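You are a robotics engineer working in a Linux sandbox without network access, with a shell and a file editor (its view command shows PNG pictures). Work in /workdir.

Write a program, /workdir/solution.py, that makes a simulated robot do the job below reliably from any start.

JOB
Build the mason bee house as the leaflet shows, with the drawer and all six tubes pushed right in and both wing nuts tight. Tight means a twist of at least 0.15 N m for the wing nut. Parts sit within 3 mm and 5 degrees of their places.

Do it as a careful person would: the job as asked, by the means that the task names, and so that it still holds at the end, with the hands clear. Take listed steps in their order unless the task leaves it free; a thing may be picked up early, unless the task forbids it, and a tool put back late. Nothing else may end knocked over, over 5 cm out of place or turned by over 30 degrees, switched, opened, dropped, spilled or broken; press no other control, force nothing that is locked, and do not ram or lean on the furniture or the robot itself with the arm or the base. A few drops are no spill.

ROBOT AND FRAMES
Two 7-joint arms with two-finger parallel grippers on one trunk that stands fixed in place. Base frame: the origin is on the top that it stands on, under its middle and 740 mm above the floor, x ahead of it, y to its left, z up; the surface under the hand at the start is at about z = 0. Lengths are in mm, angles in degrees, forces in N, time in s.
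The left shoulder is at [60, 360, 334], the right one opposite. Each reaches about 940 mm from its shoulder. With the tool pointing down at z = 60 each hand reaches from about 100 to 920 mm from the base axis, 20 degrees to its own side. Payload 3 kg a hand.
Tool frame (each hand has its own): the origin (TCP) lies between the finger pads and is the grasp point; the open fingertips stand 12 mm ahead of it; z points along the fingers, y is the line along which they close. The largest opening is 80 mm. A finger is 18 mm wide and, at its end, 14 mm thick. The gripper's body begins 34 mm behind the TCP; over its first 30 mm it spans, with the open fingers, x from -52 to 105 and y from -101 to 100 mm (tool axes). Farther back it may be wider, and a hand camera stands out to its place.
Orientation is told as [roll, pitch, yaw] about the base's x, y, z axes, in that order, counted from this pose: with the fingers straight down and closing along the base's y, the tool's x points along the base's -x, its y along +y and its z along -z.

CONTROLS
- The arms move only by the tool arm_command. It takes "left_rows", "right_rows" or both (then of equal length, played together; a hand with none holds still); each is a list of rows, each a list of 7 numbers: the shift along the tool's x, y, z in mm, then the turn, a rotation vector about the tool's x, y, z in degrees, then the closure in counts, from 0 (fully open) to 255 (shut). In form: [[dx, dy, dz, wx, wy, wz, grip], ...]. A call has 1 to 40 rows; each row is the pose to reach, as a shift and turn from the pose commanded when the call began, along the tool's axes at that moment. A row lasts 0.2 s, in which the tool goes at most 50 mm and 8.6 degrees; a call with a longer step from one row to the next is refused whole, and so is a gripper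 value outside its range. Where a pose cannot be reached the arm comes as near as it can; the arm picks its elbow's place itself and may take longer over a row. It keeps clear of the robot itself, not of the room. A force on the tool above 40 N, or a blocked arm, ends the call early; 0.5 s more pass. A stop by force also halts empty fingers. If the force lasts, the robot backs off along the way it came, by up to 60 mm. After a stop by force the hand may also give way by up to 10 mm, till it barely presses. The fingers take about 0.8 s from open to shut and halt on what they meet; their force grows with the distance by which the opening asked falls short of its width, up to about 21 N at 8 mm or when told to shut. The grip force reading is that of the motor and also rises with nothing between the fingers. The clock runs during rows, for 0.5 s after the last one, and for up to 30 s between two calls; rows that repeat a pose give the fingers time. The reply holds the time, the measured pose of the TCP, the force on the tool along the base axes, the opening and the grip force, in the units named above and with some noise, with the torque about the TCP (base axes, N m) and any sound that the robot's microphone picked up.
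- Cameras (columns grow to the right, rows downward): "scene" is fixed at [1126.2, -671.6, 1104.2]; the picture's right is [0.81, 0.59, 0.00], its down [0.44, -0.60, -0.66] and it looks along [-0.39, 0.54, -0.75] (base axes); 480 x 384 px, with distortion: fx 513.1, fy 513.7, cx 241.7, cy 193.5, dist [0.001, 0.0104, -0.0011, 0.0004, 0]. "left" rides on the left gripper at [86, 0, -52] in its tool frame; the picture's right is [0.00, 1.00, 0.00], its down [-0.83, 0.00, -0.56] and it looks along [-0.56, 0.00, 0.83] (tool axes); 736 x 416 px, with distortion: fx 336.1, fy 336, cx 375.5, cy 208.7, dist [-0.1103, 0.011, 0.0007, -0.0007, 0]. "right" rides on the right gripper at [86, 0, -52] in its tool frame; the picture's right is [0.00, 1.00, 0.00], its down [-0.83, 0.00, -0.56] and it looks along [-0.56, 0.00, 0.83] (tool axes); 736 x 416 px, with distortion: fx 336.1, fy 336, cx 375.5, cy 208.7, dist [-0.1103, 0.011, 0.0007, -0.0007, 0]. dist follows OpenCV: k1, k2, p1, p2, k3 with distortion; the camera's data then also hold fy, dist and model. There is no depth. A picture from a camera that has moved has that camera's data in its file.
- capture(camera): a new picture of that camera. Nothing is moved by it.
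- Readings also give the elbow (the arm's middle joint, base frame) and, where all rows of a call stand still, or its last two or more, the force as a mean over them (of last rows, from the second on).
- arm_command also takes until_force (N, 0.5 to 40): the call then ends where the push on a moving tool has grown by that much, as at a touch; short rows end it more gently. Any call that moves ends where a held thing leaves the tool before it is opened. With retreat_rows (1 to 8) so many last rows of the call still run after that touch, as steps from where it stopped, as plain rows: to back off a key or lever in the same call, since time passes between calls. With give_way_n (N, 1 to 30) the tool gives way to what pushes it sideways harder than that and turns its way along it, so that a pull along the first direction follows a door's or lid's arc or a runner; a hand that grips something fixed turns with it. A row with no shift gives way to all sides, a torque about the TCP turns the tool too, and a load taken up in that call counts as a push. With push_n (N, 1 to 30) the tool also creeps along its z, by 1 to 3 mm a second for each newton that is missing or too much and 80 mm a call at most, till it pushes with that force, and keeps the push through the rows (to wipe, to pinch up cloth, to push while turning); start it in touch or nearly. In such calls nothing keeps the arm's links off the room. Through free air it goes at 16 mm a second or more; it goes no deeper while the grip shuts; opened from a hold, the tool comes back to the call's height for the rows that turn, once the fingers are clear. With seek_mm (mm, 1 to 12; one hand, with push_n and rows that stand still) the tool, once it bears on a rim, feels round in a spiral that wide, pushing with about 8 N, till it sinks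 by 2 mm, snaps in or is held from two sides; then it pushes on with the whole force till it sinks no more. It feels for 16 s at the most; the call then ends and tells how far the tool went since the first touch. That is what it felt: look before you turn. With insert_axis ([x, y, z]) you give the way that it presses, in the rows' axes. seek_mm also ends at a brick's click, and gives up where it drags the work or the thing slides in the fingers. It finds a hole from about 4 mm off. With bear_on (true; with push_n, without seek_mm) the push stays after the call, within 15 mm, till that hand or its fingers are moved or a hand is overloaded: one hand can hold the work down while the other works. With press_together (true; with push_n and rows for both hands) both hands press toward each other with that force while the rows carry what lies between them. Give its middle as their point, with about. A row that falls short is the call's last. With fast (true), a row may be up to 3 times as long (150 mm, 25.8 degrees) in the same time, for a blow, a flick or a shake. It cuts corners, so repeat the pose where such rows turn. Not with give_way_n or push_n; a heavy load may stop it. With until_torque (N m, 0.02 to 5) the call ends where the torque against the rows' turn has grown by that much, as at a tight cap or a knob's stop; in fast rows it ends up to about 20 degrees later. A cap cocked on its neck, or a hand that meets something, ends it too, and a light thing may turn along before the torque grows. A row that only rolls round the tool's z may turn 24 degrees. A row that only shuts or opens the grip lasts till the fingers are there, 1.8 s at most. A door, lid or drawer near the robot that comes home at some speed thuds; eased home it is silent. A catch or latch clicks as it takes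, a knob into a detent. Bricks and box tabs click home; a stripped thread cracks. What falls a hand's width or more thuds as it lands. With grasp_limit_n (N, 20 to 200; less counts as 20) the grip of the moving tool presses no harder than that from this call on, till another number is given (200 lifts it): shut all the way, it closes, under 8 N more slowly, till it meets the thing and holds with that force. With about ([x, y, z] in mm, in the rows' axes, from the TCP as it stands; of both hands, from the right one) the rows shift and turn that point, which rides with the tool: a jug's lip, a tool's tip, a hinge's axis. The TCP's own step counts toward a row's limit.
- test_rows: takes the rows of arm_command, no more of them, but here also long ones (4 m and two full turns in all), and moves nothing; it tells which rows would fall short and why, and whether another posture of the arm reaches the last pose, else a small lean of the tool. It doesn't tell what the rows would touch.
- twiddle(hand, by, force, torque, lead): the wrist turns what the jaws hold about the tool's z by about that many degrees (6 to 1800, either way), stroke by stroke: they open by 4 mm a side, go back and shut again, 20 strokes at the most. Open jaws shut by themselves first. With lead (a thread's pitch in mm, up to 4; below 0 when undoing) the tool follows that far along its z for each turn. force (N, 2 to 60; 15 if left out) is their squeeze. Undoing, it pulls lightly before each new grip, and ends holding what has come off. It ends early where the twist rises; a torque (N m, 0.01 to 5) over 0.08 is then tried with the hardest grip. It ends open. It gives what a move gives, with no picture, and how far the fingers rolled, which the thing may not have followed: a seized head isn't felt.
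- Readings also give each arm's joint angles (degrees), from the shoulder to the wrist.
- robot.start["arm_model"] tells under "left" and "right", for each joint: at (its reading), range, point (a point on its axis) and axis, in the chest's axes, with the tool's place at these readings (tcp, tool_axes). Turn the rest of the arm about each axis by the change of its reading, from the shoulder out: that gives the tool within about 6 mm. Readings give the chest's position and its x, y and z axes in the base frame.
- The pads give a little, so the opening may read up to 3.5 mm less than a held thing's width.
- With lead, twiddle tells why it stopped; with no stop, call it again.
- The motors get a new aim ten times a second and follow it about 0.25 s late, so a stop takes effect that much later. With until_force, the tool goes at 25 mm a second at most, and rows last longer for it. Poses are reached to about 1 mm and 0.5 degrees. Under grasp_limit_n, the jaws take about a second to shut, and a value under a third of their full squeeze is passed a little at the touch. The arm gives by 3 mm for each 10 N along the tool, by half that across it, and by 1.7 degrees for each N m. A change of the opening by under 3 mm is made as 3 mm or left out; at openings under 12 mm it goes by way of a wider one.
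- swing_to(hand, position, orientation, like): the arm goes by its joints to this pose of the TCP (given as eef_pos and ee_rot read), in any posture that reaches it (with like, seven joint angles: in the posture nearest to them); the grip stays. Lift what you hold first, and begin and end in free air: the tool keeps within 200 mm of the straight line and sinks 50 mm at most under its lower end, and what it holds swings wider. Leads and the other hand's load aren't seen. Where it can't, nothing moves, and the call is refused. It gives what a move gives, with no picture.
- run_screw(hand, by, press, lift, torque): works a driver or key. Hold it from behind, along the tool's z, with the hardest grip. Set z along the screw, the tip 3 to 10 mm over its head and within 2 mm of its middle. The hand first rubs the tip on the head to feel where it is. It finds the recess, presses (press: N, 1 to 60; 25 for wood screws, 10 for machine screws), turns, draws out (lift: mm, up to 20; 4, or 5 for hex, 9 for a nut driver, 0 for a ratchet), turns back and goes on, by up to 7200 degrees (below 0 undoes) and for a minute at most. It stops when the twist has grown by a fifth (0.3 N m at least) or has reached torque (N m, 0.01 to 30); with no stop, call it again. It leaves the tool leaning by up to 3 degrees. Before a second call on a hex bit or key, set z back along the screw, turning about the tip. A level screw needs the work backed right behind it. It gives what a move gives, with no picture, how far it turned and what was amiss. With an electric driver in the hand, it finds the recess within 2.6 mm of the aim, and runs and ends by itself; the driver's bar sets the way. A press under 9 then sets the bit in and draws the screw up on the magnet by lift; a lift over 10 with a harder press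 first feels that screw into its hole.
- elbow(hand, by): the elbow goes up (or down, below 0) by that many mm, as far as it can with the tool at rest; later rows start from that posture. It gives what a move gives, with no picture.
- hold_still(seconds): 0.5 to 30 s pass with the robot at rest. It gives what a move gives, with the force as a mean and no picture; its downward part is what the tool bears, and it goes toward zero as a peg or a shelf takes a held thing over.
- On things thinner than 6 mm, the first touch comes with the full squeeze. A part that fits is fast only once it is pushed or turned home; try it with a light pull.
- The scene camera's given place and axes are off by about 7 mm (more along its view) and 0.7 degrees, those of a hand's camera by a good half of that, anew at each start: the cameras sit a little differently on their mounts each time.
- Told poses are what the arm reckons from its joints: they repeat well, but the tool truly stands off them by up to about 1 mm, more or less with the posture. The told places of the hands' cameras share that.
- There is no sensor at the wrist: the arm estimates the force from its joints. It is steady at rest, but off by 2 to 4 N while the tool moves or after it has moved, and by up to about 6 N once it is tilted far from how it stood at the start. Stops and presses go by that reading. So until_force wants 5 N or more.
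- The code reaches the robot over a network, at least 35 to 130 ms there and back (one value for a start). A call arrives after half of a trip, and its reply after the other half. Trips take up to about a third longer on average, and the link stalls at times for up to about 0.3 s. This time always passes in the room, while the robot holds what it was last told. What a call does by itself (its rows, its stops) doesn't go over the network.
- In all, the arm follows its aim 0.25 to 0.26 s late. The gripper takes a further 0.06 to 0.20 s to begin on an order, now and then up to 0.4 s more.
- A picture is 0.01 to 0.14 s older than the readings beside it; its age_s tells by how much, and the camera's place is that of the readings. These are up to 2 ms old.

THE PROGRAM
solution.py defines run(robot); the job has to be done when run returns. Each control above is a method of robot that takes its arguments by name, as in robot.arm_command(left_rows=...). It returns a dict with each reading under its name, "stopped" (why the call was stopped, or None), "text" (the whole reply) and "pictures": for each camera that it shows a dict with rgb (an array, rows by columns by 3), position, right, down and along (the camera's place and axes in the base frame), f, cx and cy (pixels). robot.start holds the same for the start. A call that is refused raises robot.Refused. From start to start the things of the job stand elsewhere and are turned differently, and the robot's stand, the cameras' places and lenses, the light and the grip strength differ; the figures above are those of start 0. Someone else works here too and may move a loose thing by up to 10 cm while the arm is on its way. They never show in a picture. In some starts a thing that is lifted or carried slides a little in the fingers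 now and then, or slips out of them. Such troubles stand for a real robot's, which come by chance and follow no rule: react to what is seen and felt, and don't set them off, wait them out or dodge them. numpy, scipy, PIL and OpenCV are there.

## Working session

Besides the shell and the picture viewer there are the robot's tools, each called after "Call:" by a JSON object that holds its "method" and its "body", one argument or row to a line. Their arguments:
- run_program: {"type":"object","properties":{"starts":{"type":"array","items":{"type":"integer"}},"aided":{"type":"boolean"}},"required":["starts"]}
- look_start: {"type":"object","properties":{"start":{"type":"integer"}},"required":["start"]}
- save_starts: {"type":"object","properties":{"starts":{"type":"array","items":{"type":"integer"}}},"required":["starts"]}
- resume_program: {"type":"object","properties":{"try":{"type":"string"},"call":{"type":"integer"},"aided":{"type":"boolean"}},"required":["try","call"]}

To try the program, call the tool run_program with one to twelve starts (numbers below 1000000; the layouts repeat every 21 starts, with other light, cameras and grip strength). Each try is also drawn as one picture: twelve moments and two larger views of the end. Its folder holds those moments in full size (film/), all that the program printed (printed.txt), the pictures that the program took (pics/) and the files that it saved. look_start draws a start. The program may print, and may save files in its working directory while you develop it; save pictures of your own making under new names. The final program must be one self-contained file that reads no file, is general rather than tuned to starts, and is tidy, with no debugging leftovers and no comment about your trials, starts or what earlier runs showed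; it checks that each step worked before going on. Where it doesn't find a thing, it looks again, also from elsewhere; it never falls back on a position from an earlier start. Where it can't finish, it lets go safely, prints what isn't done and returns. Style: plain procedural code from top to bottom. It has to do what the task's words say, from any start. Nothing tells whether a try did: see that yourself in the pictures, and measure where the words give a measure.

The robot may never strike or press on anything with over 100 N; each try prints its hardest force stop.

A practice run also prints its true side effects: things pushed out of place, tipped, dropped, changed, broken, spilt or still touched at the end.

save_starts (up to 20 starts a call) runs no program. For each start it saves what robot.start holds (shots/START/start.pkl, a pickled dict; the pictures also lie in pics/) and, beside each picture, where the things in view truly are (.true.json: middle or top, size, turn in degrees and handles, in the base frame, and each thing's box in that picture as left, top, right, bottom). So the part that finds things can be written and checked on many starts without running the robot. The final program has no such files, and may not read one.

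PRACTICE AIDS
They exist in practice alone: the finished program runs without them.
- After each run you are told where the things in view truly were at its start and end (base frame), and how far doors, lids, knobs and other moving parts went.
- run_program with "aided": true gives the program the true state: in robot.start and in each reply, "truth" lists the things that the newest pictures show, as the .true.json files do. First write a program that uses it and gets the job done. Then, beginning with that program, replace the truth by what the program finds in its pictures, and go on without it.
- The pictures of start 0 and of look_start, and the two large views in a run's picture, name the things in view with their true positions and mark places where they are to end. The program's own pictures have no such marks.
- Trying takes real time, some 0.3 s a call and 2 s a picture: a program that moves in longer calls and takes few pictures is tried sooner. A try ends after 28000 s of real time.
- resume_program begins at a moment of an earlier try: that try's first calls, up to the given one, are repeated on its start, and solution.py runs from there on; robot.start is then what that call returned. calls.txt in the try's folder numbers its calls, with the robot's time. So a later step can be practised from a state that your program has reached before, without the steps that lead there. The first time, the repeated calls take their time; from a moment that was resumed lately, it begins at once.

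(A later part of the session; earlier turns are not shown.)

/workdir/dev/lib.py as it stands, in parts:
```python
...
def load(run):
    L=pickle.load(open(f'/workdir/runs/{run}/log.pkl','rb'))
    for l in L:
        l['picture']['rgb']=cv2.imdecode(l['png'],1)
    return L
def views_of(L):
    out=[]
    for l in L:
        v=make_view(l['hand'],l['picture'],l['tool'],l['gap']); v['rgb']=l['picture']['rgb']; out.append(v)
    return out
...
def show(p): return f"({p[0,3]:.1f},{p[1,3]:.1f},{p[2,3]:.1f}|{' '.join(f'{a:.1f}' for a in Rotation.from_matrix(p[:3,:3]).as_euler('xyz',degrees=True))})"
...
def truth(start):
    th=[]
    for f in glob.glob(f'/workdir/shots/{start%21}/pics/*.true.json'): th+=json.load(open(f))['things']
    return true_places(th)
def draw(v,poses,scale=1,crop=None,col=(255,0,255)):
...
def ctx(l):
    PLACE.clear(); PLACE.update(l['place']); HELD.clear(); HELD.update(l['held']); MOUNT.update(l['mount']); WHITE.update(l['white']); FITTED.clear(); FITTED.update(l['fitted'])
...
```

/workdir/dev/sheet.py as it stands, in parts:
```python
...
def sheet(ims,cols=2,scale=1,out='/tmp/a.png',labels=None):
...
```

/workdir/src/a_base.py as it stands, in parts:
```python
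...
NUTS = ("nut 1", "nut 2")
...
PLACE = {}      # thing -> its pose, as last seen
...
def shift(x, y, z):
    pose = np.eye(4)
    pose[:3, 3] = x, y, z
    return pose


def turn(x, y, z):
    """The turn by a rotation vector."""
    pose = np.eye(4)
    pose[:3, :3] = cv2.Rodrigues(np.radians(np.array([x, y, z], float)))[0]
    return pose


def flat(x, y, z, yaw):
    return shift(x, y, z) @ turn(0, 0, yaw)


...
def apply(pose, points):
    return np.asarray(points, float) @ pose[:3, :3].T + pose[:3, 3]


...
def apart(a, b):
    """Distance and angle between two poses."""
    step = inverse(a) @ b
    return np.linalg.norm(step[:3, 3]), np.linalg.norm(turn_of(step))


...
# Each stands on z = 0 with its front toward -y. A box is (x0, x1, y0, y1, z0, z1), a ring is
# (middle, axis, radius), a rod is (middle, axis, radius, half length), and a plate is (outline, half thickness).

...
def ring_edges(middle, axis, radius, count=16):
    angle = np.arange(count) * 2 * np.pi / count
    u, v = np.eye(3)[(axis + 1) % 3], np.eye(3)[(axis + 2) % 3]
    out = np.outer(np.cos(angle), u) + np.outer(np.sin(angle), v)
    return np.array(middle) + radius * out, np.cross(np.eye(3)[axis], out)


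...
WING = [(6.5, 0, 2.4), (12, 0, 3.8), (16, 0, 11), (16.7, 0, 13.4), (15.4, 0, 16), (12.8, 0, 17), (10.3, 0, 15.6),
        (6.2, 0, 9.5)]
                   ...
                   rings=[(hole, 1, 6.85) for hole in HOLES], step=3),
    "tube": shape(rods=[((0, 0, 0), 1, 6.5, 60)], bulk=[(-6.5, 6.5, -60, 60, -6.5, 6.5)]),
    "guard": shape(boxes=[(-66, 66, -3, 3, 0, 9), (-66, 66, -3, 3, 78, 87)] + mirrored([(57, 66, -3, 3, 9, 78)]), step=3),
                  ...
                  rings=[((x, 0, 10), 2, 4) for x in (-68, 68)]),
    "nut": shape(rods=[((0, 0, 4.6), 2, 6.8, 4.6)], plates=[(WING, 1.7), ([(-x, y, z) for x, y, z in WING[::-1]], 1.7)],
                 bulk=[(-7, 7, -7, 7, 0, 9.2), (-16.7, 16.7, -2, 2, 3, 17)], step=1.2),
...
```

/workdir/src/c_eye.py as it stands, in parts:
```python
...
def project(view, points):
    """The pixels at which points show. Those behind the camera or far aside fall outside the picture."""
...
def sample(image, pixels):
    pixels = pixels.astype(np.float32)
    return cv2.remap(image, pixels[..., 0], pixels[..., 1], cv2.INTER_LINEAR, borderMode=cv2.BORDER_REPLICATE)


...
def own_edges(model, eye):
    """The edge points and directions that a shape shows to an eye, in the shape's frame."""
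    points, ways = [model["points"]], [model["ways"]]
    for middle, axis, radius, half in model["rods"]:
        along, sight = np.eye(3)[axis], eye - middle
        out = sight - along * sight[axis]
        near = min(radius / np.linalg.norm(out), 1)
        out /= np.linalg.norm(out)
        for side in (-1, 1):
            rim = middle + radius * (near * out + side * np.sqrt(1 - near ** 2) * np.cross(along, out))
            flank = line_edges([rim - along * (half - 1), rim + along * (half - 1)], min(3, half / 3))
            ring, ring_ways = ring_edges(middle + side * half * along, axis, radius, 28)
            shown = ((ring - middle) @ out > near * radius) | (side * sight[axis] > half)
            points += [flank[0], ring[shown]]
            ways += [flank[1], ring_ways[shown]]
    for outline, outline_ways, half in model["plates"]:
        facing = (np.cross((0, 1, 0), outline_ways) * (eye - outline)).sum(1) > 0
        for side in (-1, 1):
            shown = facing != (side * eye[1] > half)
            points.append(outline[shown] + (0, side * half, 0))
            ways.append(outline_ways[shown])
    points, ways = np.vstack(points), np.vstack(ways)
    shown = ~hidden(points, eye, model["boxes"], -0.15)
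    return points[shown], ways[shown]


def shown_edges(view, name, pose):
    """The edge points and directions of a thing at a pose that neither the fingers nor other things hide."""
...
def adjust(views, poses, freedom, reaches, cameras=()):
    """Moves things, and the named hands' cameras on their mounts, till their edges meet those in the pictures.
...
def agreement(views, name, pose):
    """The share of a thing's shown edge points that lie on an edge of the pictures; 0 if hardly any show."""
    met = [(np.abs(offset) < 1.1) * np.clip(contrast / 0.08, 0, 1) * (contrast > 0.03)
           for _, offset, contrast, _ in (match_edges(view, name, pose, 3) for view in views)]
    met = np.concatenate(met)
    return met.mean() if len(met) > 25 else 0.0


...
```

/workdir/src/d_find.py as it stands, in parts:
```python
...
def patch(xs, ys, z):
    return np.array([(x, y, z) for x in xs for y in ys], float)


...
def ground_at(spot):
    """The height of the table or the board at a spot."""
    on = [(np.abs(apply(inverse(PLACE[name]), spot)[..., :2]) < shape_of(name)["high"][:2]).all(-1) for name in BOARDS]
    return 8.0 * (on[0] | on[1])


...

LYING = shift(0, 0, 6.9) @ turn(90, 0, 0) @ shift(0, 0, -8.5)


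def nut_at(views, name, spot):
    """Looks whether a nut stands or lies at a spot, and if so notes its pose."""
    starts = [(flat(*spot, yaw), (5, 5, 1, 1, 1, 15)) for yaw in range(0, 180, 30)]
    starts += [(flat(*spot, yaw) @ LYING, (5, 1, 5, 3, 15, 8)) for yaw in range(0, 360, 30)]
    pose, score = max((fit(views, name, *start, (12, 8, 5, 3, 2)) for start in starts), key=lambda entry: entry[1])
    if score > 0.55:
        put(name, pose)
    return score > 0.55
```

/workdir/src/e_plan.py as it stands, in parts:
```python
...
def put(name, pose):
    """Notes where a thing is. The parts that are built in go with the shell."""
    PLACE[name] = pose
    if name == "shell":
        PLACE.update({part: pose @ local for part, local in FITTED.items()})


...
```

```bash
cd /workdir && cat dev/hooks.py dev/lib.py dev/t1.py dev/t2.py dev/t3.py dev/t6.py dev/o_nut.py dev/o_plan.py dev/t4.py dev/t5.py dev/crops.py; ls runs; df -h . | tail -1
```

```text
import pickle, time, glob, json, os
LOG=[]
_make_view=make_view
def make_view(hand,picture,tool,gap):
    LOG.append(dict(hand=hand,picture=picture,tool=tool,gap=gap,place={k:v.copy() for k,v in PLACE.items()},held=dict(HELD),mount=dict(MOUNT),white=dict(WHITE),fitted=dict(FITTED),t=ROBOT['now']['time_s']))
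    v=_make_view(hand,picture,tool,gap); v['id']=len(LOG)-1
    return v
STATES={}; CALLS=[0]
class Counting:
    def __init__(s,r): s.r=r; s.Refused=r.Refused
    def __getattr__(s,k):
        f=getattr(s.r,k)
        def g(**a):
            CALLS[0]+=1
            return f(**a)
        return g
def mark(tag):
    STATES[round(ROBOT['now']['time_s'],1)]=pickle.dumps((tag,GRIP,MOUNT,WHITE,PLACE,HELD,FITTED,HOLDING,{h:ROBOT[h] for h in HANDS},CALLS[0]))
    print(f"MARK {tag} call={CALLS[0]} t={ROBOT['now']['time_s']}")
def dump():
    for l in LOG:
        if 'rgb' in l['picture']:
            l['picture']=dict(l['picture']); l['png']=cv2.imencode('.png',l['picture'].pop('rgb'))[1]
    pickle.dump(LOG,open('log.pkl','wb')); pickle.dump(STATES,open('states.pkl','wb'))
def begin0(robot):
    ROBOT.update(robot=Counting(robot),now=robot.start)
    t=round(robot.start['time_s'],1)
    if t>1:
        for f in sorted(glob.glob('/workdir/runs/*/states.pkl'))[::-1]:
            S=pickle.load(open(f,'rb')); k=[k for k in S if abs(k-t)<0.6]
            if k:
                tag,*ds,arms,CALLS[0]=pickle.loads(S[k[0]])
                for a,b in zip((GRIP,MOUNT,WHITE,PLACE,HELD,FITTED,HOLDING),ds): a.update(b)
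                ROBOT.update(arms); print('resumed',tag,f); return tag
        print('NO STATE',t); raise SystemExit
    for h in HANDS: ROBOT[h]=read_arm(robot.start,h); ROBOT[h]['parked']=solve(h,PARKED[h]); GRIP[h]=0; MOUNT[h]=np.eye(4)
def show(p): return f"({p[0,3]:.1f},{p[1,3]:.1f},{p[2,3]:.1f}|{' '.join(f'{a:.1f}' for a in Rotation.from_matrix(p[:3,:3]).as_euler('xyz',degrees=True))})"
def brief(h,tag=''):
    r=ROBOT['now']
    print(tag,r[h+'_eef_pos'],r[h+'_ee_rot'],'F',r[h+'_ft_force'],'T',r[h+'_wrist_torque'],'gap',r[h+'_finger_gap'],[l[:260] for l in r['text'].split('\n') if l and not l.startswith(('left','right','chest','time','stops so'))])
_order=order
def order(control,**a):
    ok=_order(control,**a)
    if not ok:
        h=a.get('hand') or ('left' if 'left_rows' in a else 'right'); r=ROBOT['now']
        print(f"  STOP c{CALLS[0]} {h} {r[h+'_eef_pos']} F{r[h+'_ft_force']}",str(r['stopped'])[:70])
    return ok
def _wrap_fit(f,held):
    def g(view,*a):
        get=lambda: HELD[view['hand']][1] if held else PLACE[a[0]]
        b=get().copy(); ok=f(view,*a); n=HELD[view['hand']][0] if held else a[0]
        print(f"  v{view['id']} {'held ' if held else ''}{n} {'' if ok else 'LOST'}{show(inverse(b)@get())} {agreement([view],n,view['tool']@get() if held else get()):.2f}")
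        return ok
    return g
still_there=_wrap_fit(still_there,False); still_held=_wrap_fit(still_held,True)
def _trace(name,only_fail=False):
    f=globals()[name]
    def g(*a,**k):
        r=f(*a,**k)
        if not only_fail or not r: print(f"{name}({','.join(x for x in a if isinstance(x,str))}) -> {bool(r)} c{CALLS[0]}")
        return r
    globals()[name]=g
for _n in ('find_again','move','push_home','bring'): _trace(_n)
for _n in ('take','travel','find','survey'): _trace(_n,True)
import sys,pickle,glob,json,time
sys.path.insert(0,'/workdir/dev')
from sheet import sheet
for f in sorted(glob.glob('/workdir/src/[a-z]_*.py')): exec(compile(open(f).read(),f,'exec'))
def load(run):
    L=pickle.load(open(f'/workdir/runs/{run}/log.pkl','rb'))
    for l in L:
        l['picture']['rgb']=cv2.imdecode(l['png'],1)
    return L
def views_of(L):
    out=[]
    for l in L:
        v=make_view(l['hand'],l['picture'],l['tool'],l['gap']); v['rgb']=l['picture']['rgb']; out.append(v)
    return out
for h in HANDS: MOUNT[h]=np.eye(4)
def show(p): return f"({p[0,3]:.1f},{p[1,3]:.1f},{p[2,3]:.1f}|{' '.join(f'{a:.1f}' for a in Rotation.from_matrix(p[:3,:3]).as_euler('xyz',degrees=True))})"
exec(open('/workdir/dev/truth.py').read())
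def truth(start):
    th=[]
    for f in glob.glob(f'/workdir/shots/{start%21}/pics/*.true.json'): th+=json.load(open(f))['things']
    return true_places(th)
def draw(v,poses,scale=1,crop=None,col=(255,0,255)):
    im=cv2.resize(v['rgb'],None,fx=scale,fy=scale,interpolation=cv2.INTER_CUBIC) if scale!=1 else v['rgb'].copy()
    for n,p in poses.items():
        pts,_=shown_edges(v,n,p)
        for x,y in (project(v,pts)+0.5)*scale-0.5:
            cv2.circle(im,(int(round(x)),int(round(y))),0 if scale<2 else 1,col,-1)
    if crop is not None:
        x,y,w,h=[int(c*scale) for c in crop]; x=max(0,min(x,im.shape[1]-w)); y=max(0,min(y,im.shape[0]-h)); im=im[y:y+h,x:x+w]
    return im
def setup(start):
    st=pickle.load(open(f'/workdir/shots/{start}/start.pkl','rb'))
    ROBOT['now']=dict(st); PLACE.clear(); FITTED.clear(); HELD.clear()
    for h,s in zip(HANDS,(1,-1)):
        ROBOT[h]=read_arm(st,h); ROBOT[h]['parked']=ROBOT['now'][h+'_joint angles']=solve(h,PARKED[h])
    PLACE.update(truth(start))
    PLACE.setdefault('leaflet',flat(280,0,0,90)@RECLINED)
    if 'tube board' not in PLACE:
        c=np.mean([middle_of(n) for n in TUBES],0); PLACE['tube board']=flat(*c[:2],0,yaw_of(PLACE['tube 1']))@shift(0,88,0)
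    PLACE['rack']=PLACE['tube board']
def ctx(l):
    PLACE.clear(); PLACE.update(l['place']); HELD.clear(); HELD.update(l['held']); MOUNT.update(l['mount']); WHITE.update(l['white']); FITTED.clear(); FITTED.update(l['fitted'])
def over(L,i,names=None,**k):
    l=L[i]; ctx(l); v=views_of([l])[0]; P={n:p for n,p in PLACE.items() if n not in BOARDS+('leaflet','rack') and (names is None or n in names)}
    if l['hand'] in HELD: n,g=HELD[l['hand']]; P[n]=l['tool']@g
    return draw(v,P,**k)
def run(robot):
    tag=begin0(robot)
    try:
        if not tag:
            survey(); mark('survey')
        arrange('drawer',lambda spare:any(takings('drawer',GRASPS)))
        arrange('shell',drawer_goes_in)
        hand=build_in('drawer',HOMES['drawer'])
        if not hand: return
        still_there(look(hand),'drawer')
        p=plan_push('drawer',HOMES['drawer'],(hand,other(hand)))
        push_home('drawer',HOMES['drawer'],*p); v=front_view(p[0]); FITTED['drawer']=HOMES['drawer']; put('shell',PLACE['shell']); still_there(v,'shell'); still_there(v,'drawer'); mark('drawer')
        arrange('shell',rest_goes_in); mark('shell')
        hand=build_in('block',HOMES['block'])
        if not hand: return
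        v=front_view(hand); still_there(v,'shell'); still_there(v,'block')
        FITTED['block']=inverse(PLACE['shell'])@PLACE['block']; print(show(FITTED['block'])); mark('block')
    finally: dump()
def run(robot):
    tag=begin0(robot)
    try:
        if tag=='block':
            for i,n in enumerate(TUBES): PLACE[n]=flat(633,-355+32*i,22.5,90)
            for n,th in zip(TUBES,TUBE_HOMES):
                home=FITTED['block']@th
                hand=build_in(n,home)
                if not hand: return
                push_home(n,home,*plan_push(n,home,(hand,)))
                v=front_view(hand); S=PLACE['shell']; still_there(v,'shell'); put(n,PLACE['shell']@home); still_there(v,n); FITTED[n]=home
            mark('tubes')
        for n in ('guard','roof'):
            hand=build_in(n,HOMES[n])
            if not hand: return
            FITTED[n]=HOMES[n]
            v=front_view(hand); still_there(v,'shell'); still_there(v,n); mark(n)
    finally: dump()
def run(robot):
    tag=begin0(robot)
    try:
        if not tag:
            survey(); mark('survey')
        n='roof'
        hand=build_in(n,HOMES[n])
        if not hand: return
        FITTED[n]=HOMES[n]
        v=front_view(hand); still_there(v,'shell'); still_there(v,n); park(hand); mark(n)
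    finally: dump()
def run(robot):
    tag=begin0(robot)
    try:
        if not survey(): return
        for s in SPOTS:
            n=len(LOG); views_round(middle_of(s),190,2); print(s,show(PLACE[s]),n,len(LOG))
    finally: dump()
exec(open('/workdir/dev/lib.py').read())
ims=[]
for s in (2,7,11,14,16,29):
    L=load(f'029_start{s}'); T=truth(s); TN=[T[n] for n in NUTS if n in T]
    rows=[l.split() for l in open(f'/workdir/runs/029_start{s}/printed.txt') if l.startswith('spot')]
    for r in rows:
        a,b=int(r[-2]),int(r[-1]); ctx(L[a]); V=views_of(L[a:b]); sp=PLACE.pop('spot '+r[1])
        t=time.time(); ok=nut_at(V,'nut 1',sp[:3,3]); t=time.time()-t
        if ok:
            p=PLACE['nut 1']; tn=min(TN,key=lambda q:apart(p,q)[0]); c=apply(p,(0,0,8.5)); ct=apply(tn,(0,0,8.5))
            print(s,r[1],'%.2f'%agreement(V,'nut 1',p),'d',np.round(c-ct,1),'axis %.0f'%np.degrees(np.arccos(np.clip(p[:3,2]@tn[:3,2],-1,1))),show(p),'%.1fs'%t)
        else: p=sp; print(s,r[1],'none')
        for v in V:
            px=project(v,apply(p,(0,0,8))); ims.append(draw(v,{'nut 1':p} if ok else {},scale=3,crop=(px[0]-45,px[1]-40,90,80)))
sheet(ims,6)
exec(open('/workdir/dev/lib.py').read())
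for s in map(int,sys.argv[1:]):
    setup(s); S=PLACE['shell']
    out=f"{s} ({S[0,3]:.0f},{S[1,3]:.0f},{yaw_of(S):.0f})"
    def go(name,need):
        global out
        t=time.time()
        if need(7): return
        p=plan_place(name,need)
        out+=f" | {name} {need.__name__[:4]} "+(f"({p[0][0,3]:.0f},{p[0][1,3]:.0f},{yaw_of(p[0]):.0f}) {p[1][0]} {p[3]}" if p else 'NONE')+' %.0fs'%(time.time()-t)
        if p: put(name,p[0])
    go('drawer',lambda spare:any(takings('drawer',GRASPS)))
    go('shell',drawer_goes_in)
    FITTED['drawer']=HOMES['drawer']; put('shell',PLACE['shell'])
    go('shell',rest_goes_in)
    print(out,flush=True)
def run(robot):
    tag=begin0(robot)
    try:
        h='right'
        PLACE['nut 1']=flat(500,-105,8,90); PLACE['nut 2']=flat(443,-112,14.5,-124)@turn(90,0,0)@shift(0,0,-8.5)
        open_to(h,80)
        for n in NUTS:
            for hd,ln,d in ((180,20,210),(-135,0,150),(-45,30,170)):
                p=view_pose(aimed(hd,ln),middle_of(n),d)
                if passable(h,[p],80) and travel(h,p): v=look(h); print(n,hd,ln,v['id'])
        n='nut 1'
        G=grasps(13,30,[(0,0,14)],ACROSS)
        hand,g,_=next(takings(n,{'nut':G},(h,)))
        print(take(h,n,g)); brief(h,'took')
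        glide(h,raised(tool_of(h),30),8); still_held(look(h))
        FITTED['roof']=HOMES['roof']
        stud=PLACE['roof']@shift(-68,0,21)
        if stud[1,3]>PLACE['roof'][1,3]: stud=PLACE['roof']@shift(68,0,21)
        goal=shift(*stud[:3,3])@aimed(-90,0)
        nutgoal=goal@inverse(g[0]); nutgoal[:3,3]=stud[:3,3]
        print(travel(h,carried(h,raised(nutgoal,25))))
        v=look(h); still_held(v); still_there(v,'roof')
        settle(h,carried(h,raised(nutgoal,6)))
        v=look(h); still_held(v); still_there(v,'roof'); print(show(nutgoal)); brief(h)
        mark('over')
    finally: dump()
def run(robot):
    tag=begin0(robot)
    try:
        h='right'; total=0
        for k in range(5):
            out=[]
            while joints_of(h)[6]<60:
                order('arm_command',right_rows=[[0,0,0,0,0,d,255] for d in (5,10)]); r=ROBOT['now']; total+=10
                out.append(f"{r[h+'_wrist_torque'][2]}"+''.join(l[:100] for l in r['text'].split('\n') if 'sound' in l))
                if total%50==0:
                    v=look(h); p,sc=fit([v],'roof',PLACE['roof'],(10,10,.3,.3,.3,10),(12,12,8,5,3,2,2)); PLACE['roof']=p; out.append(f"[{total} yaw {yaw_of(p):.1f} {sc:.1f} gap {gap_of(h)}]")
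                    if abs(wrap(yaw_of(p)-93))>12: print(out); return
            print(' '.join(out))
            open_to(h,44); base=tool_of(h); play(h,[base@turn(0,0,-180*s) for s in eased(10)]); open_to(h,0); mark('s')
    finally: dump()
exec(open('/workdir/dev/lib.py').read())
L=load(sys.argv[1]); 
sheet([views_of([l])[0]['rgb'][200:416,248:508] for l in L],4,scale=1.6)
002_start20
004_start0
005_start15
006_start15
007_start1
007_start12
007_start18
007_start9
008_start9
009_start10
009_start9
010_start10
011_start10
012_start10
013_start10
014_start10
015_start4
016_start4
017_start4
018_start4
019_start4
020_start4
021_start4
022_start4
023_start4
024_start4
025_start4
026_start4
027_start4
028_start4
029_start11
029_start14
029_start16
029_start2
029_start29
029_start7
/dev/vda        252G  2.0G   80G   3% /
```

View /workdir/start0/pics/000_scene.png

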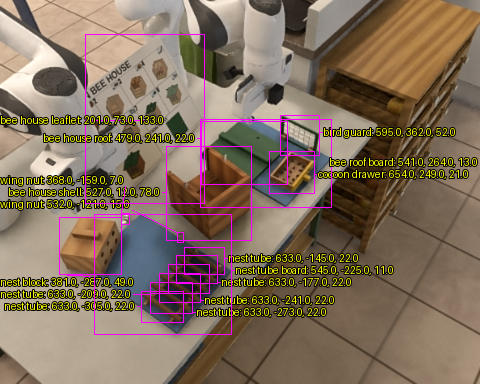

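```bash
cd /workdir && cat dev/sheet.py dev/truth.py; cat > dev/o_nutcrops.py <<'E'
exec(open('/workdir/dev/lib.py').read())
ims=[]
for s in (2,7,11,14,16,29):
    L=load(f'029_start{s}'); T=truth(s); TN=[T[n] for n in NUTS if n in T]
    rows=[l.split() for l in open(f'/workdir/runs/029_start{s}/printed.txt') if l.startswith('spot')]
    for r in rows:
        a,b=int(r[-2]),int(r[-1]); ctx(L[a]); V=views_of(L[a:b]); sp=PLACE.pop('spot '+r[1])
        tn=min(TN,key=lambda q:apart(sp,q)[0]); print(s,r[1],show(sp),show(tn),len(V))
        for v in V:
            px=project(v,apply(sp,(0,0,8))); ims.append(draw(v,{},scale=3,crop=(px[0]-45,px[1]-40,90,80)))
sheet(ims,6)
E
python3 dev/o_nutcrops.py
```

```text
import sys,pickle,numpy as np
from PIL import Image,ImageDraw
def sheet(ims,cols=2,scale=1,out='/tmp/a.png',labels=None):
    ims=[Image.fromarray(np.asarray(i)) if not isinstance(i,Image.Image) else i for i in ims]
    w=int(max(i.size[0] for i in ims)*scale);h=int(max(i.size[1] for i in ims)*scale)
    W=Image.new('RGB',(w*cols,h*((len(ims)+cols-1)//cols)))
    for k,i in enumerate(ims):
        i=i.resize((int(i.size[0]*scale),int(i.size[1]*scale)),Image.LANCZOS)
        ImageDraw.Draw(i).text((3,3),str(labels[k] if labels else k),fill=(255,255,0))
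        W.paste(i,((k%cols)*w,(k//cols)*h))
    W.save(out)

TRUE_NAMES={"bee house shell":"shell","cocoon drawer":"drawer","nest block":"block","nest tube":"tube","bird guard":"guard","bee house roof":"roof","wing nut":"nut","bee roof board":"roof board","nest tube board":"tube board","bee house leaflet":"leaflet"}
def true_pose(t):
    k=TRUE_NAMES[t['name']]; x,y,z=t['centre']
    if k=='leaflet': return flat(x,y,0,t['yaw'])@shift(0,-96,0)@turn(-28,0,0)
    if k=='tube': return flat(x,y,z+0.5,t['yaw'])
    if k=='nut':
        return flat(x,y,z,t['yaw'])@turn(90 if t['tilt']>45 else 0,0,0)@shift(0,0,-8.5)
    return flat(x,y,z-t['size'][2]/2,t['yaw'])
def true_places(things):
    out={}; seen=[]
    for t in things:
        if t['name'] not in TRUE_NAMES: continue
        k=TRUE_NAMES[t['name']]
        if any(s[0]==k and np.linalg.norm(np.subtract(s[1],t['centre']))<8 for s in seen): continue
        seen.append((k,t['centre']))
        n=k+' %d'%sum(s[0]==k for s in seen) if k in('tube','nut') else k
        out[n]=true_pose(t)
    return out
2 1 (485.0,-240.0,8.0|0.0 0.0 0.0) (478.5,-240.4,15.0|90.0 0.0 93.0) 2
2 2 (382.5,-235.0,0.0|0.0 0.0 0.0) (378.4,-237.9,7.0|90.0 0.0 117.0) 2
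7 1 (347.5,-200.0,0.0|0.0 0.0 0.0) (346.5,-210.4,7.0|90.0 0.0 -170.0) 2
7 2 (515.0,-147.5,0.0|0.0 0.0 0.0) (507.8,-152.5,7.0|90.0 0.0 122.0) 2
11 1 (500.0,-105.0,8.0|0.0 0.0 0.0) (500.0,-105.0,7.5|0.0 0.0 90.0) 2
11 2 (430.0,-105.0,8.0|0.0 0.0 0.0) (430.0,-105.0,7.5|0.0 0.0 90.0) 2
14 1 (335.0,-80.0,0.0|0.0 0.0 0.0) (524.1,-75.5,15.0|90.0 0.0 -73.0) 2
14 2 (517.5,-82.5,8.0|0.0 0.0 0.0) (524.1,-75.5,15.0|90.0 0.0 -73.0) 1
16 1 (407.5,-200.0,8.0|0.0 0.0 0.0) (403.0,-193.5,15.0|90.0 0.0 28.0) 2
16 2 (550.0,-142.5,0.0|0.0 0.0 0.0) (543.0,-139.1,7.0|90.0 0.0 55.0) 2
29 1 (355.0,-177.5,0.0|0.0 0.0 0.0) (355.3,-172.4,7.0|90.0 0.0 -39.0) 2
29 2 (480.0,-180.0,8.0|0.0 0.0 0.0) (483.9,-173.9,15.0|90.0 0.0 -44.0) 2
```

View /tmp/a.png

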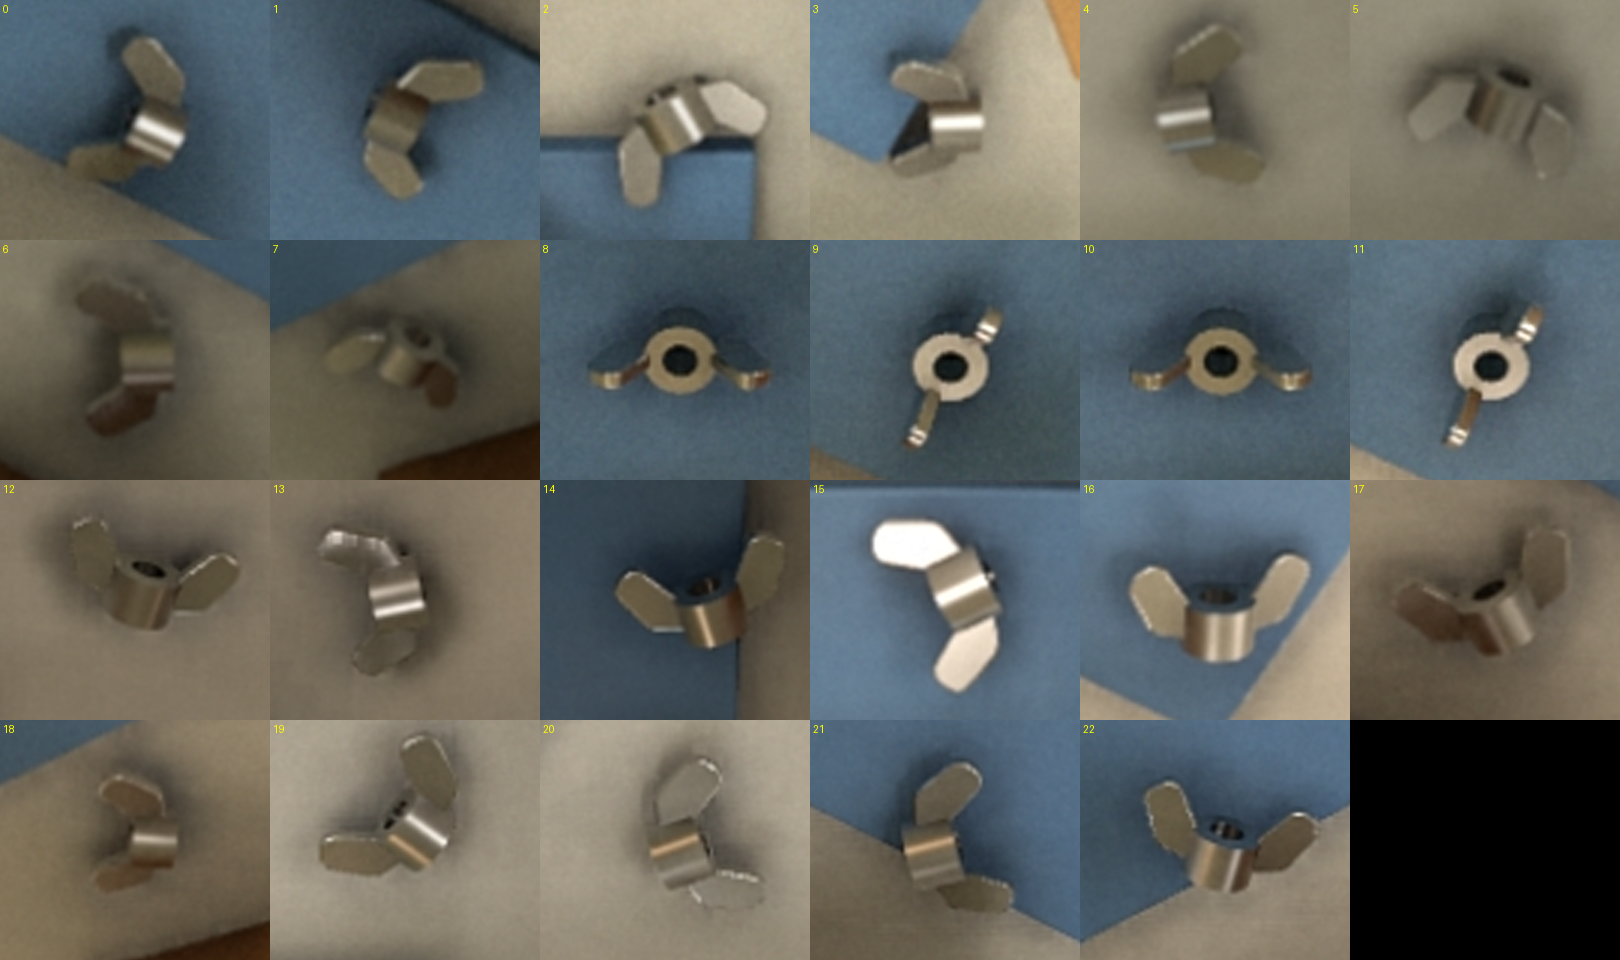

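```bash
cd /workdir && cp -r src /tmp/src_bak2 && python3 - <<'E'
import re
p='src/a_base.py'; s=open(p).read()
s=s.replace("a rod is (middle, axis, radius, half length), and a plate","a rod is (middle, axis, radius, half length, radii of bores), and a plate")
s=s.replace("rods=[((0, 0, 0), 1, 6.5, 60)]","rods=[((0, 0, 0), 1, 6.5, 60, ())]")
s=s.replace("rods=[((0, 0, 4.6), 2, 6.8, 4.6)], plates=[(WING, 1.7), ([(-x, y, z) for x, y, z in WING[::-1]], 1.7)],",
 "rods=[((0, 0, 4.6), 2, 6.8, 4.6, (3.2,))],\n                 plates=[(WING, 1.7), ([(-x, y, z) for x, y, z in WING[::-1]], 1.7)],")
open(p,'w').write(s)
p='src/c_eye.py'; s=open(p).read()
s=s.replace("for middle, axis, radius, half in model","for middle, axis, radius, half, bores in model")
s=s.replace("""            ways += [flank[1], ring_ways[shown]]
""","""            ways += [flank[1], ring_ways[shown]]
            for bore in bores if side * sight[axis] > half else ():
                ring, ring_ways = ring_edges(middle + side * half * along, axis, bore)
                points.append(ring)
                ways.append(ring_ways)
""")
open(p,'w').write(s)
p='src/d_find.py'; s=open(p).read()
i=s.index("LYING = ")
s=s[:i]+'''LYING = shift(0, 0, 6.9) @ turn(90, 0, 0) @ shift(0, 0, -8.5)


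def faint_edges(view):
    """The direction of the picture's edges, as twice their angle, with even faint ones at full strength."""
    a, b = (cv2.Sobel(np.log(view["light"]), cv2.CV_32F, *axis) / 2 for axis in ((1, 0), (0, 1)))
    size = np.sqrt((a * a + b * b).sum(2)) + 1e-6
    doubled = np.dstack([(b * b - a * a).sum(2), -2 * (a * b).sum(2)])
    return cv2.GaussianBlur(doubled * (np.minimum(size / FAINT, 1) / size ** 2)[..., None], (0, 0), 0.7)

FAINT=0.12
def nut_scores(views, name, pose, offsets):
    """How well a nut's outline meets the pictures' edges, for each of some shifts of a pose."""
    total, count = np.zeros(len(offsets)), 40
    for view in views:
        points, ways = shown_edges(view, name, pose)
        if len(points):
            pixels = project(view, points)
            angles = 2 * np.arctan2(*(project(view, points + ways) - pixels).T[::-1])
            moved = project(view, points.mean(0) + offsets) - project(view, points.mean(0))
            met = sample(view["faint"], pixels + moved[:, None]) * np.c_[np.cos(angles), np.sin(angles)]
            total, count = total + met.sum((1, 2)), count + len(points)
    return total / count


def nut_at(views, name, spot, reach=14):
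    """Looks whether a nut stands or lies near a spot on the ground, and if so notes its pose."""
    for view in views:
        view["faint"] = faint_edges(view)
    steps = np.arange(-reach, reach + 1)
    offsets = patch(steps, steps, 0)
    if spot[2] < 20:
        grounds = [ground_at(spot + offsets + (x, y, 0)) for x in (-12, 12) for y in (-12, 12)]
        offsets = np.vstack([offsets[(np.min(grounds, 0) <= z) & (np.max(grounds, 0) >= z)] + (0, 0, z - spot[2])
                             for z in (0, 4, 8)])
    fits = []
    for stance, period, freedom in ((np.eye(4), 180, (2, 2, 1, 1, 1, 8)), (LYING, 360, (2, 1.5, 2, 5, 8, 10))):
        starts = []
        for yaw in range(0, period, 10):
            scores = nut_scores(views, name, flat(*spot, yaw) @ stance, offsets)
            starts.append((scores.max(), flat(*spot + offsets[scores.argmax()], yaw) @ stance))
        for _, start in sorted(starts, key=lambda entry: -entry[0])[:4]:
            pose = adjust(views, {name: start}, freedom, (3, 2, 2))[name]
            fits.append((nut_scores(views, name, pose, np.zeros((1, 3)))[0], pose))
    score, pose = max(fits, key=lambda entry: entry[0])
    DBG[:]=[f[0] for f in fits]
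    if score > 0.:
        put(name, pose)
    return score > 0.
DBG=[]
'''
open(p,'w').write(s)
p='dev/o_nut.py'; s=open(p).read()
s=s.replace("show(p),'%.1fs'%t)","show(p),'%.1fs'%t,np.round(DBG,2))").replace("ims=[]","ims=[]; FAINT=float(sys.argv[1])")
open(p,'w').write(s)
E
python3 dev/o_nut.py 0.12
```

```text
2 1 0.74 d [-1.3  0.1  0.7] axis 1 (477.2,-240.4,15.8|90.8 -6.6 93.3) 0.8s [0.17 0.16 0.19 0.12 0.39 0.37 0.3  0.33]
2 2 0.69 d [-1.4  0.5  0.7] axis 6 (377.3,-237.7,6.9|84.6 13.3 119.1) 0.9s [0.25 0.23 0.18 0.17 0.35 0.3  0.2  0.25]
7 1 0.62 d [0.9 0.1 0.3] axis 6 (347.3,-210.3,8.1|95.6 -5.8 -171.5) 0.7s [0.16 0.17 0.17 0.16 0.35 0.34 0.18 0.26]
7 2 0.70 d [ 1.9  1.1 -0.2] axis 1 (509.7,-151.5,6.8|90.2 3.1 122.6) 0.8s [0.2  0.2  0.2  0.22 0.36 0.36 0.26 0.18]
11 1 0.83 d [-0.7  0.4  0.2] axis 0 (499.2,-104.6,7.7|0.2 0.3 90.7) 0.8s [0.51 0.38 0.38 0.38 0.23 0.16 0.13 0.14]
11 2 0.82 d [-0.7  0.4  0.4] axis 0 (429.2,-104.6,7.9|0.3 0.1 90.8) 0.7s [0.5  0.4  0.41 0.4  0.21 0.16 0.19 0.17]
14 1 0.66 d [-186.3   -0.2   -9.2] axis 33 (337.9,-80.5,5.2|85.7 10.8 -106.7) 0.7s [0.17 0.16 0.16 0.16 0.33 0.33 0.23 0.23]
14 2 0.89 d [ 4.1  1.3 -8.5] axis 0 (528.3,-74.3,6.5|90.1 -3.8 -73.4) 0.5s [0.22 0.19 0.16 0.2  0.42 0.39 0.19 0.42]
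16 1 0.72 d [ 0.2  1.2 -0.3] axis 1 (403.3,-192.2,14.7|90.2 -9.4 27.3) 0.9s [0.18 0.21 0.18 0.18 0.51 0.51 0.52 0.26]
16 2 0.75 d [-0.1  0.6 -0.4] axis 3 (542.8,-138.8,6.9|92.3 3.7 57.0) 0.7s [0.23 0.23 0.21 0.22 0.38 0.38 0.22 0.2 ]
29 1 0.65 d [ 0.3 -0.1 -0.1] axis 1 (355.8,-172.6,7.0|90.5 2.4 -39.9) 0.7s [0.15 0.15 0.18 0.17 0.32 0.31 0.22 0.2 ]
29 2 0.74 d [ 0.3  0.6 -0.9] axis 3 (484.4,-173.5,14.4|92.4 -4.8 -46.7) 0.9s [0.18 0.21 0.2  0.2  0.43 0.43 0.31 0.23]
```

View /tmp/a.png

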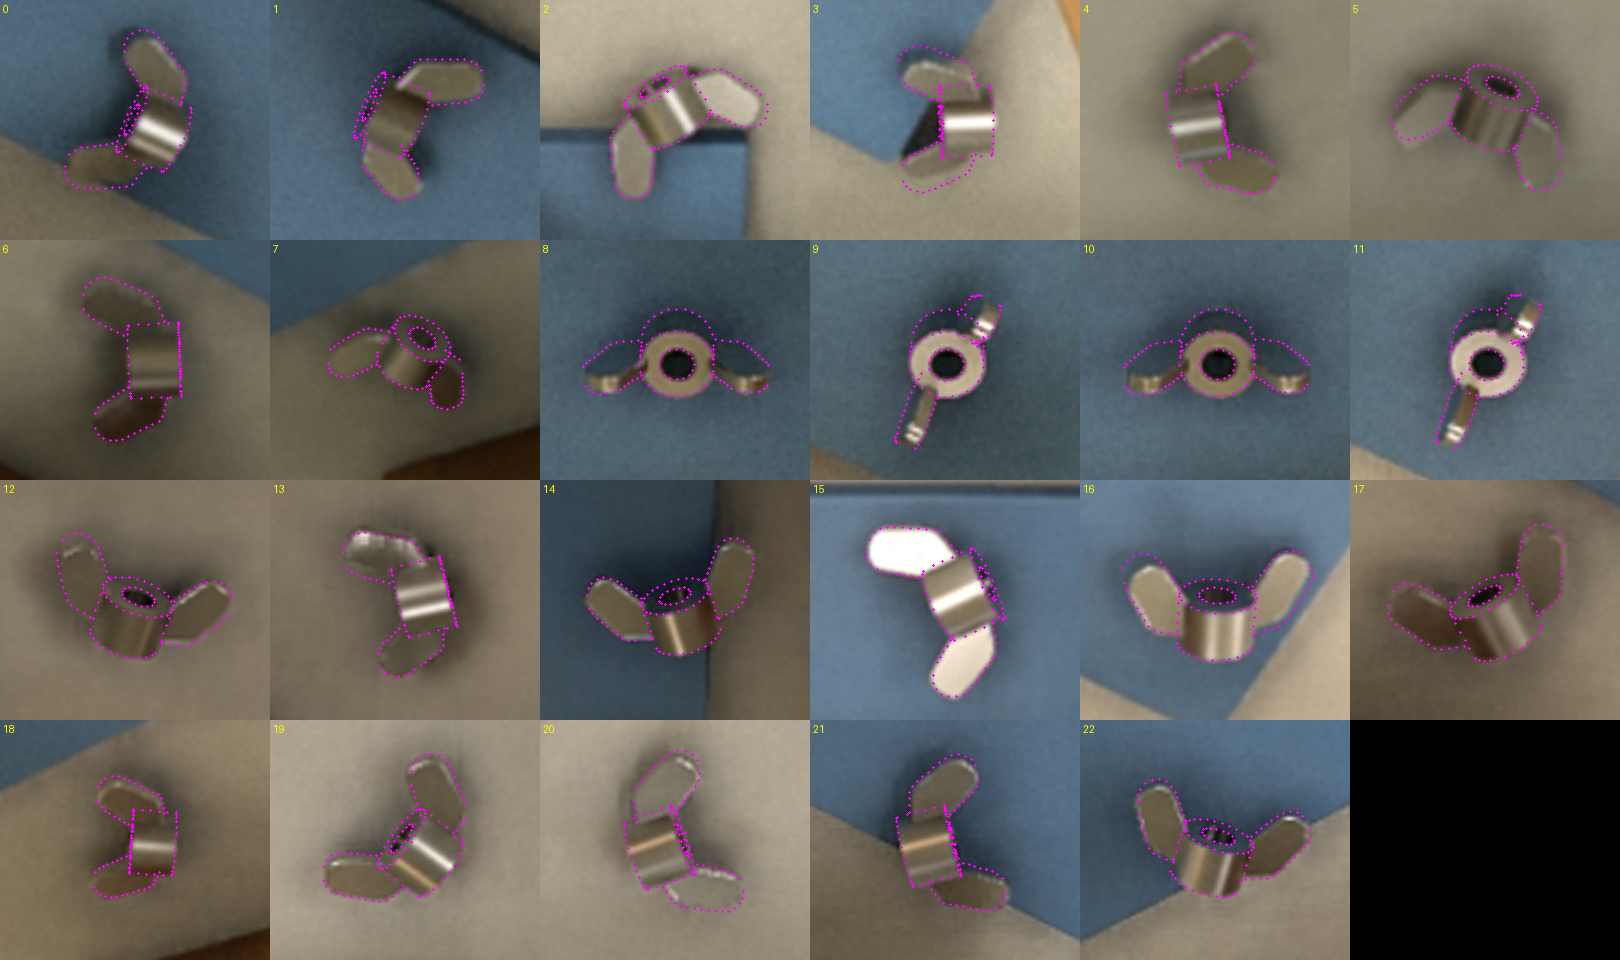

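```bash
cd /workdir && cat > dev/o_nut2.py <<'E'
exec(open('/workdir/dev/lib.py').read())
for FAINT in (0.06,0.09,0.12):
  good=[];wrong=[];empty=[];ag=[];age=[]
  for s in (2,7,11,14,16,29):
    L=load(f'029_start{s}')
    rows=[l.split() for l in open(f'/workdir/runs/029_start{s}/printed.txt') if l.startswith('spot')]
    for r in rows:
        a,b=int(r[-2]),int(r[-1]); ctx(L[a]); V=views_of(L[a:b]); sp=PLACE.pop('spot '+r[1])
        nut_at(V,'nut 1',sp[:3,3]); good.append(max(DBG)); wrong.append(min(max(DBG[:4]),max(DBG[4:]))); ag.append(agreement(V,'nut 1',PLACE.pop('nut 1')))
        e=[];f=[]
        for d in ((0,-48,0),(48,0,0),(-48,0,0)):
            nut_at(V,'nut 1',sp[:3,3]+d); e.append(max(DBG)); f.append(agreement(V,'nut 1',PLACE.pop('nut 1')))
        empty.append(max(e)); age.append(max(f))
  print(FAINT);print(np.round(good,2));print(np.round(wrong,2));print(np.round(empty,2));print(np.round(ag,2));print(np.round(age,2))
E
python3 dev/o_nut2.py
```

```text
0.06
[0.4  0.35 0.36 0.37 0.51 0.5  0.35 0.43 0.53 0.39 0.34 0.44]
[0.19 0.27 0.21 0.24 0.25 0.27 0.19 0.24 0.21 0.25 0.2  0.25]
[0.17 0.56 0.21 0.18 0.15 0.18 0.27 0.28 0.14 0.15 0.22 0.25]
[0.74 0.69 0.62 0.7  0.83 0.82 0.66 0.89 0.72 0.75 0.65 0.74]
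[0.23 0.77 0.29 0.14 0.16 0.22 0.64 0.37 0.19 0.08 0.27 0.22]
0.09
[0.39 0.35 0.35 0.37 0.51 0.5  0.34 0.43 0.52 0.39 0.33 0.43]
[0.19 0.26 0.2  0.23 0.24 0.24 0.18 0.23 0.21 0.24 0.18 0.23]
[0.16 0.56 0.21 0.15 0.13 0.18 0.28 0.25 0.13 0.13 0.22 0.24]
[0.74 0.69 0.62 0.7  0.83 0.82 0.66 0.89 0.72 0.75 0.65 0.74]
[0.24 0.77 0.28 0.14 0.16 0.22 0.64 0.45 0.21 0.09 0.27 0.22]
0.12
[0.39 0.35 0.35 0.36 0.51 0.5  0.33 0.42 0.52 0.38 0.32 0.43]
[0.19 0.25 0.17 0.22 0.23 0.21 0.17 0.22 0.21 0.23 0.18 0.21]
[0.16 0.55 0.21 0.15 0.11 0.18 0.27 0.23 0.13 0.11 0.21 0.23]
[0.74 0.69 0.62 0.7  0.83 0.82 0.66 0.89 0.72 0.75 0.65 0.74]
[0.24 0.77 0.31 0.14 0.16 0.22 0.64 0.44 0.21 0.09 0.27 0.22]
```

```bash
cd /workdir && cat > dev/o_nut3.py <<'E'
exec(open('/workdir/dev/lib.py').read())
ims=[]
for s,k in ((2,1),(14,0)):
    L=load(f'029_start{s}')
    r=[l.split() for l in open(f'/workdir/runs/029_start{s}/printed.txt') if l.startswith('spot')][k]
    a,b=int(r[-2]),int(r[-1]); ctx(L[a]); V=views_of(L[a:b]); sp=PLACE.pop('spot '+r[1])
    for d in ((0,-48,0),(48,0,0),(-48,0,0)):
        nut_at(V,'nut 1',sp[:3,3]+d); p=PLACE.pop('nut 1'); print(s,d,max(DBG),show(p),[len(shown_edges(v,'nut 1',p)[0]) for v in V])
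        if max(DBG)>.26:
          for v in V:
            px=project(v,apply(p,(0,0,8))); ims.append(draw(v,{'nut 1':p},scale=2,crop=(px[0]-90,px[1]-70,180,140)))
sheet(ims,4)
E
python3 dev/o_nut3.py
```

```text
2 (0, -48, 0) 0.5535929599389395 (399.8,-280.2,11.2|90.0 1.6 -23.6) [52, 16]
2 (48, 0, 0) 0.1674338329548338 (422.6,-218.4,14.0|87.5 1.0 13.2) [113, 114]
2 (-48, 0, 0) 0.057617969217585725 (342.5,-229.4,6.8|90.1 1.0 130.5) [114, 114]
14 (0, -48, 0) 0.0832196939007976 (344.8,-140.0,-0.9|-0.2 -0.1 86.0) [113, 114]
14 (48, 0, 0) 0.2702571563739389 (396.3,-69.5,4.2|89.9 9.7 5.7) [113, 113]
14 (-48, 0, 0) 0.26950198589835106 (284.8,-79.6,7.7|93.4 0.2 -85.8) [13, 29]
```

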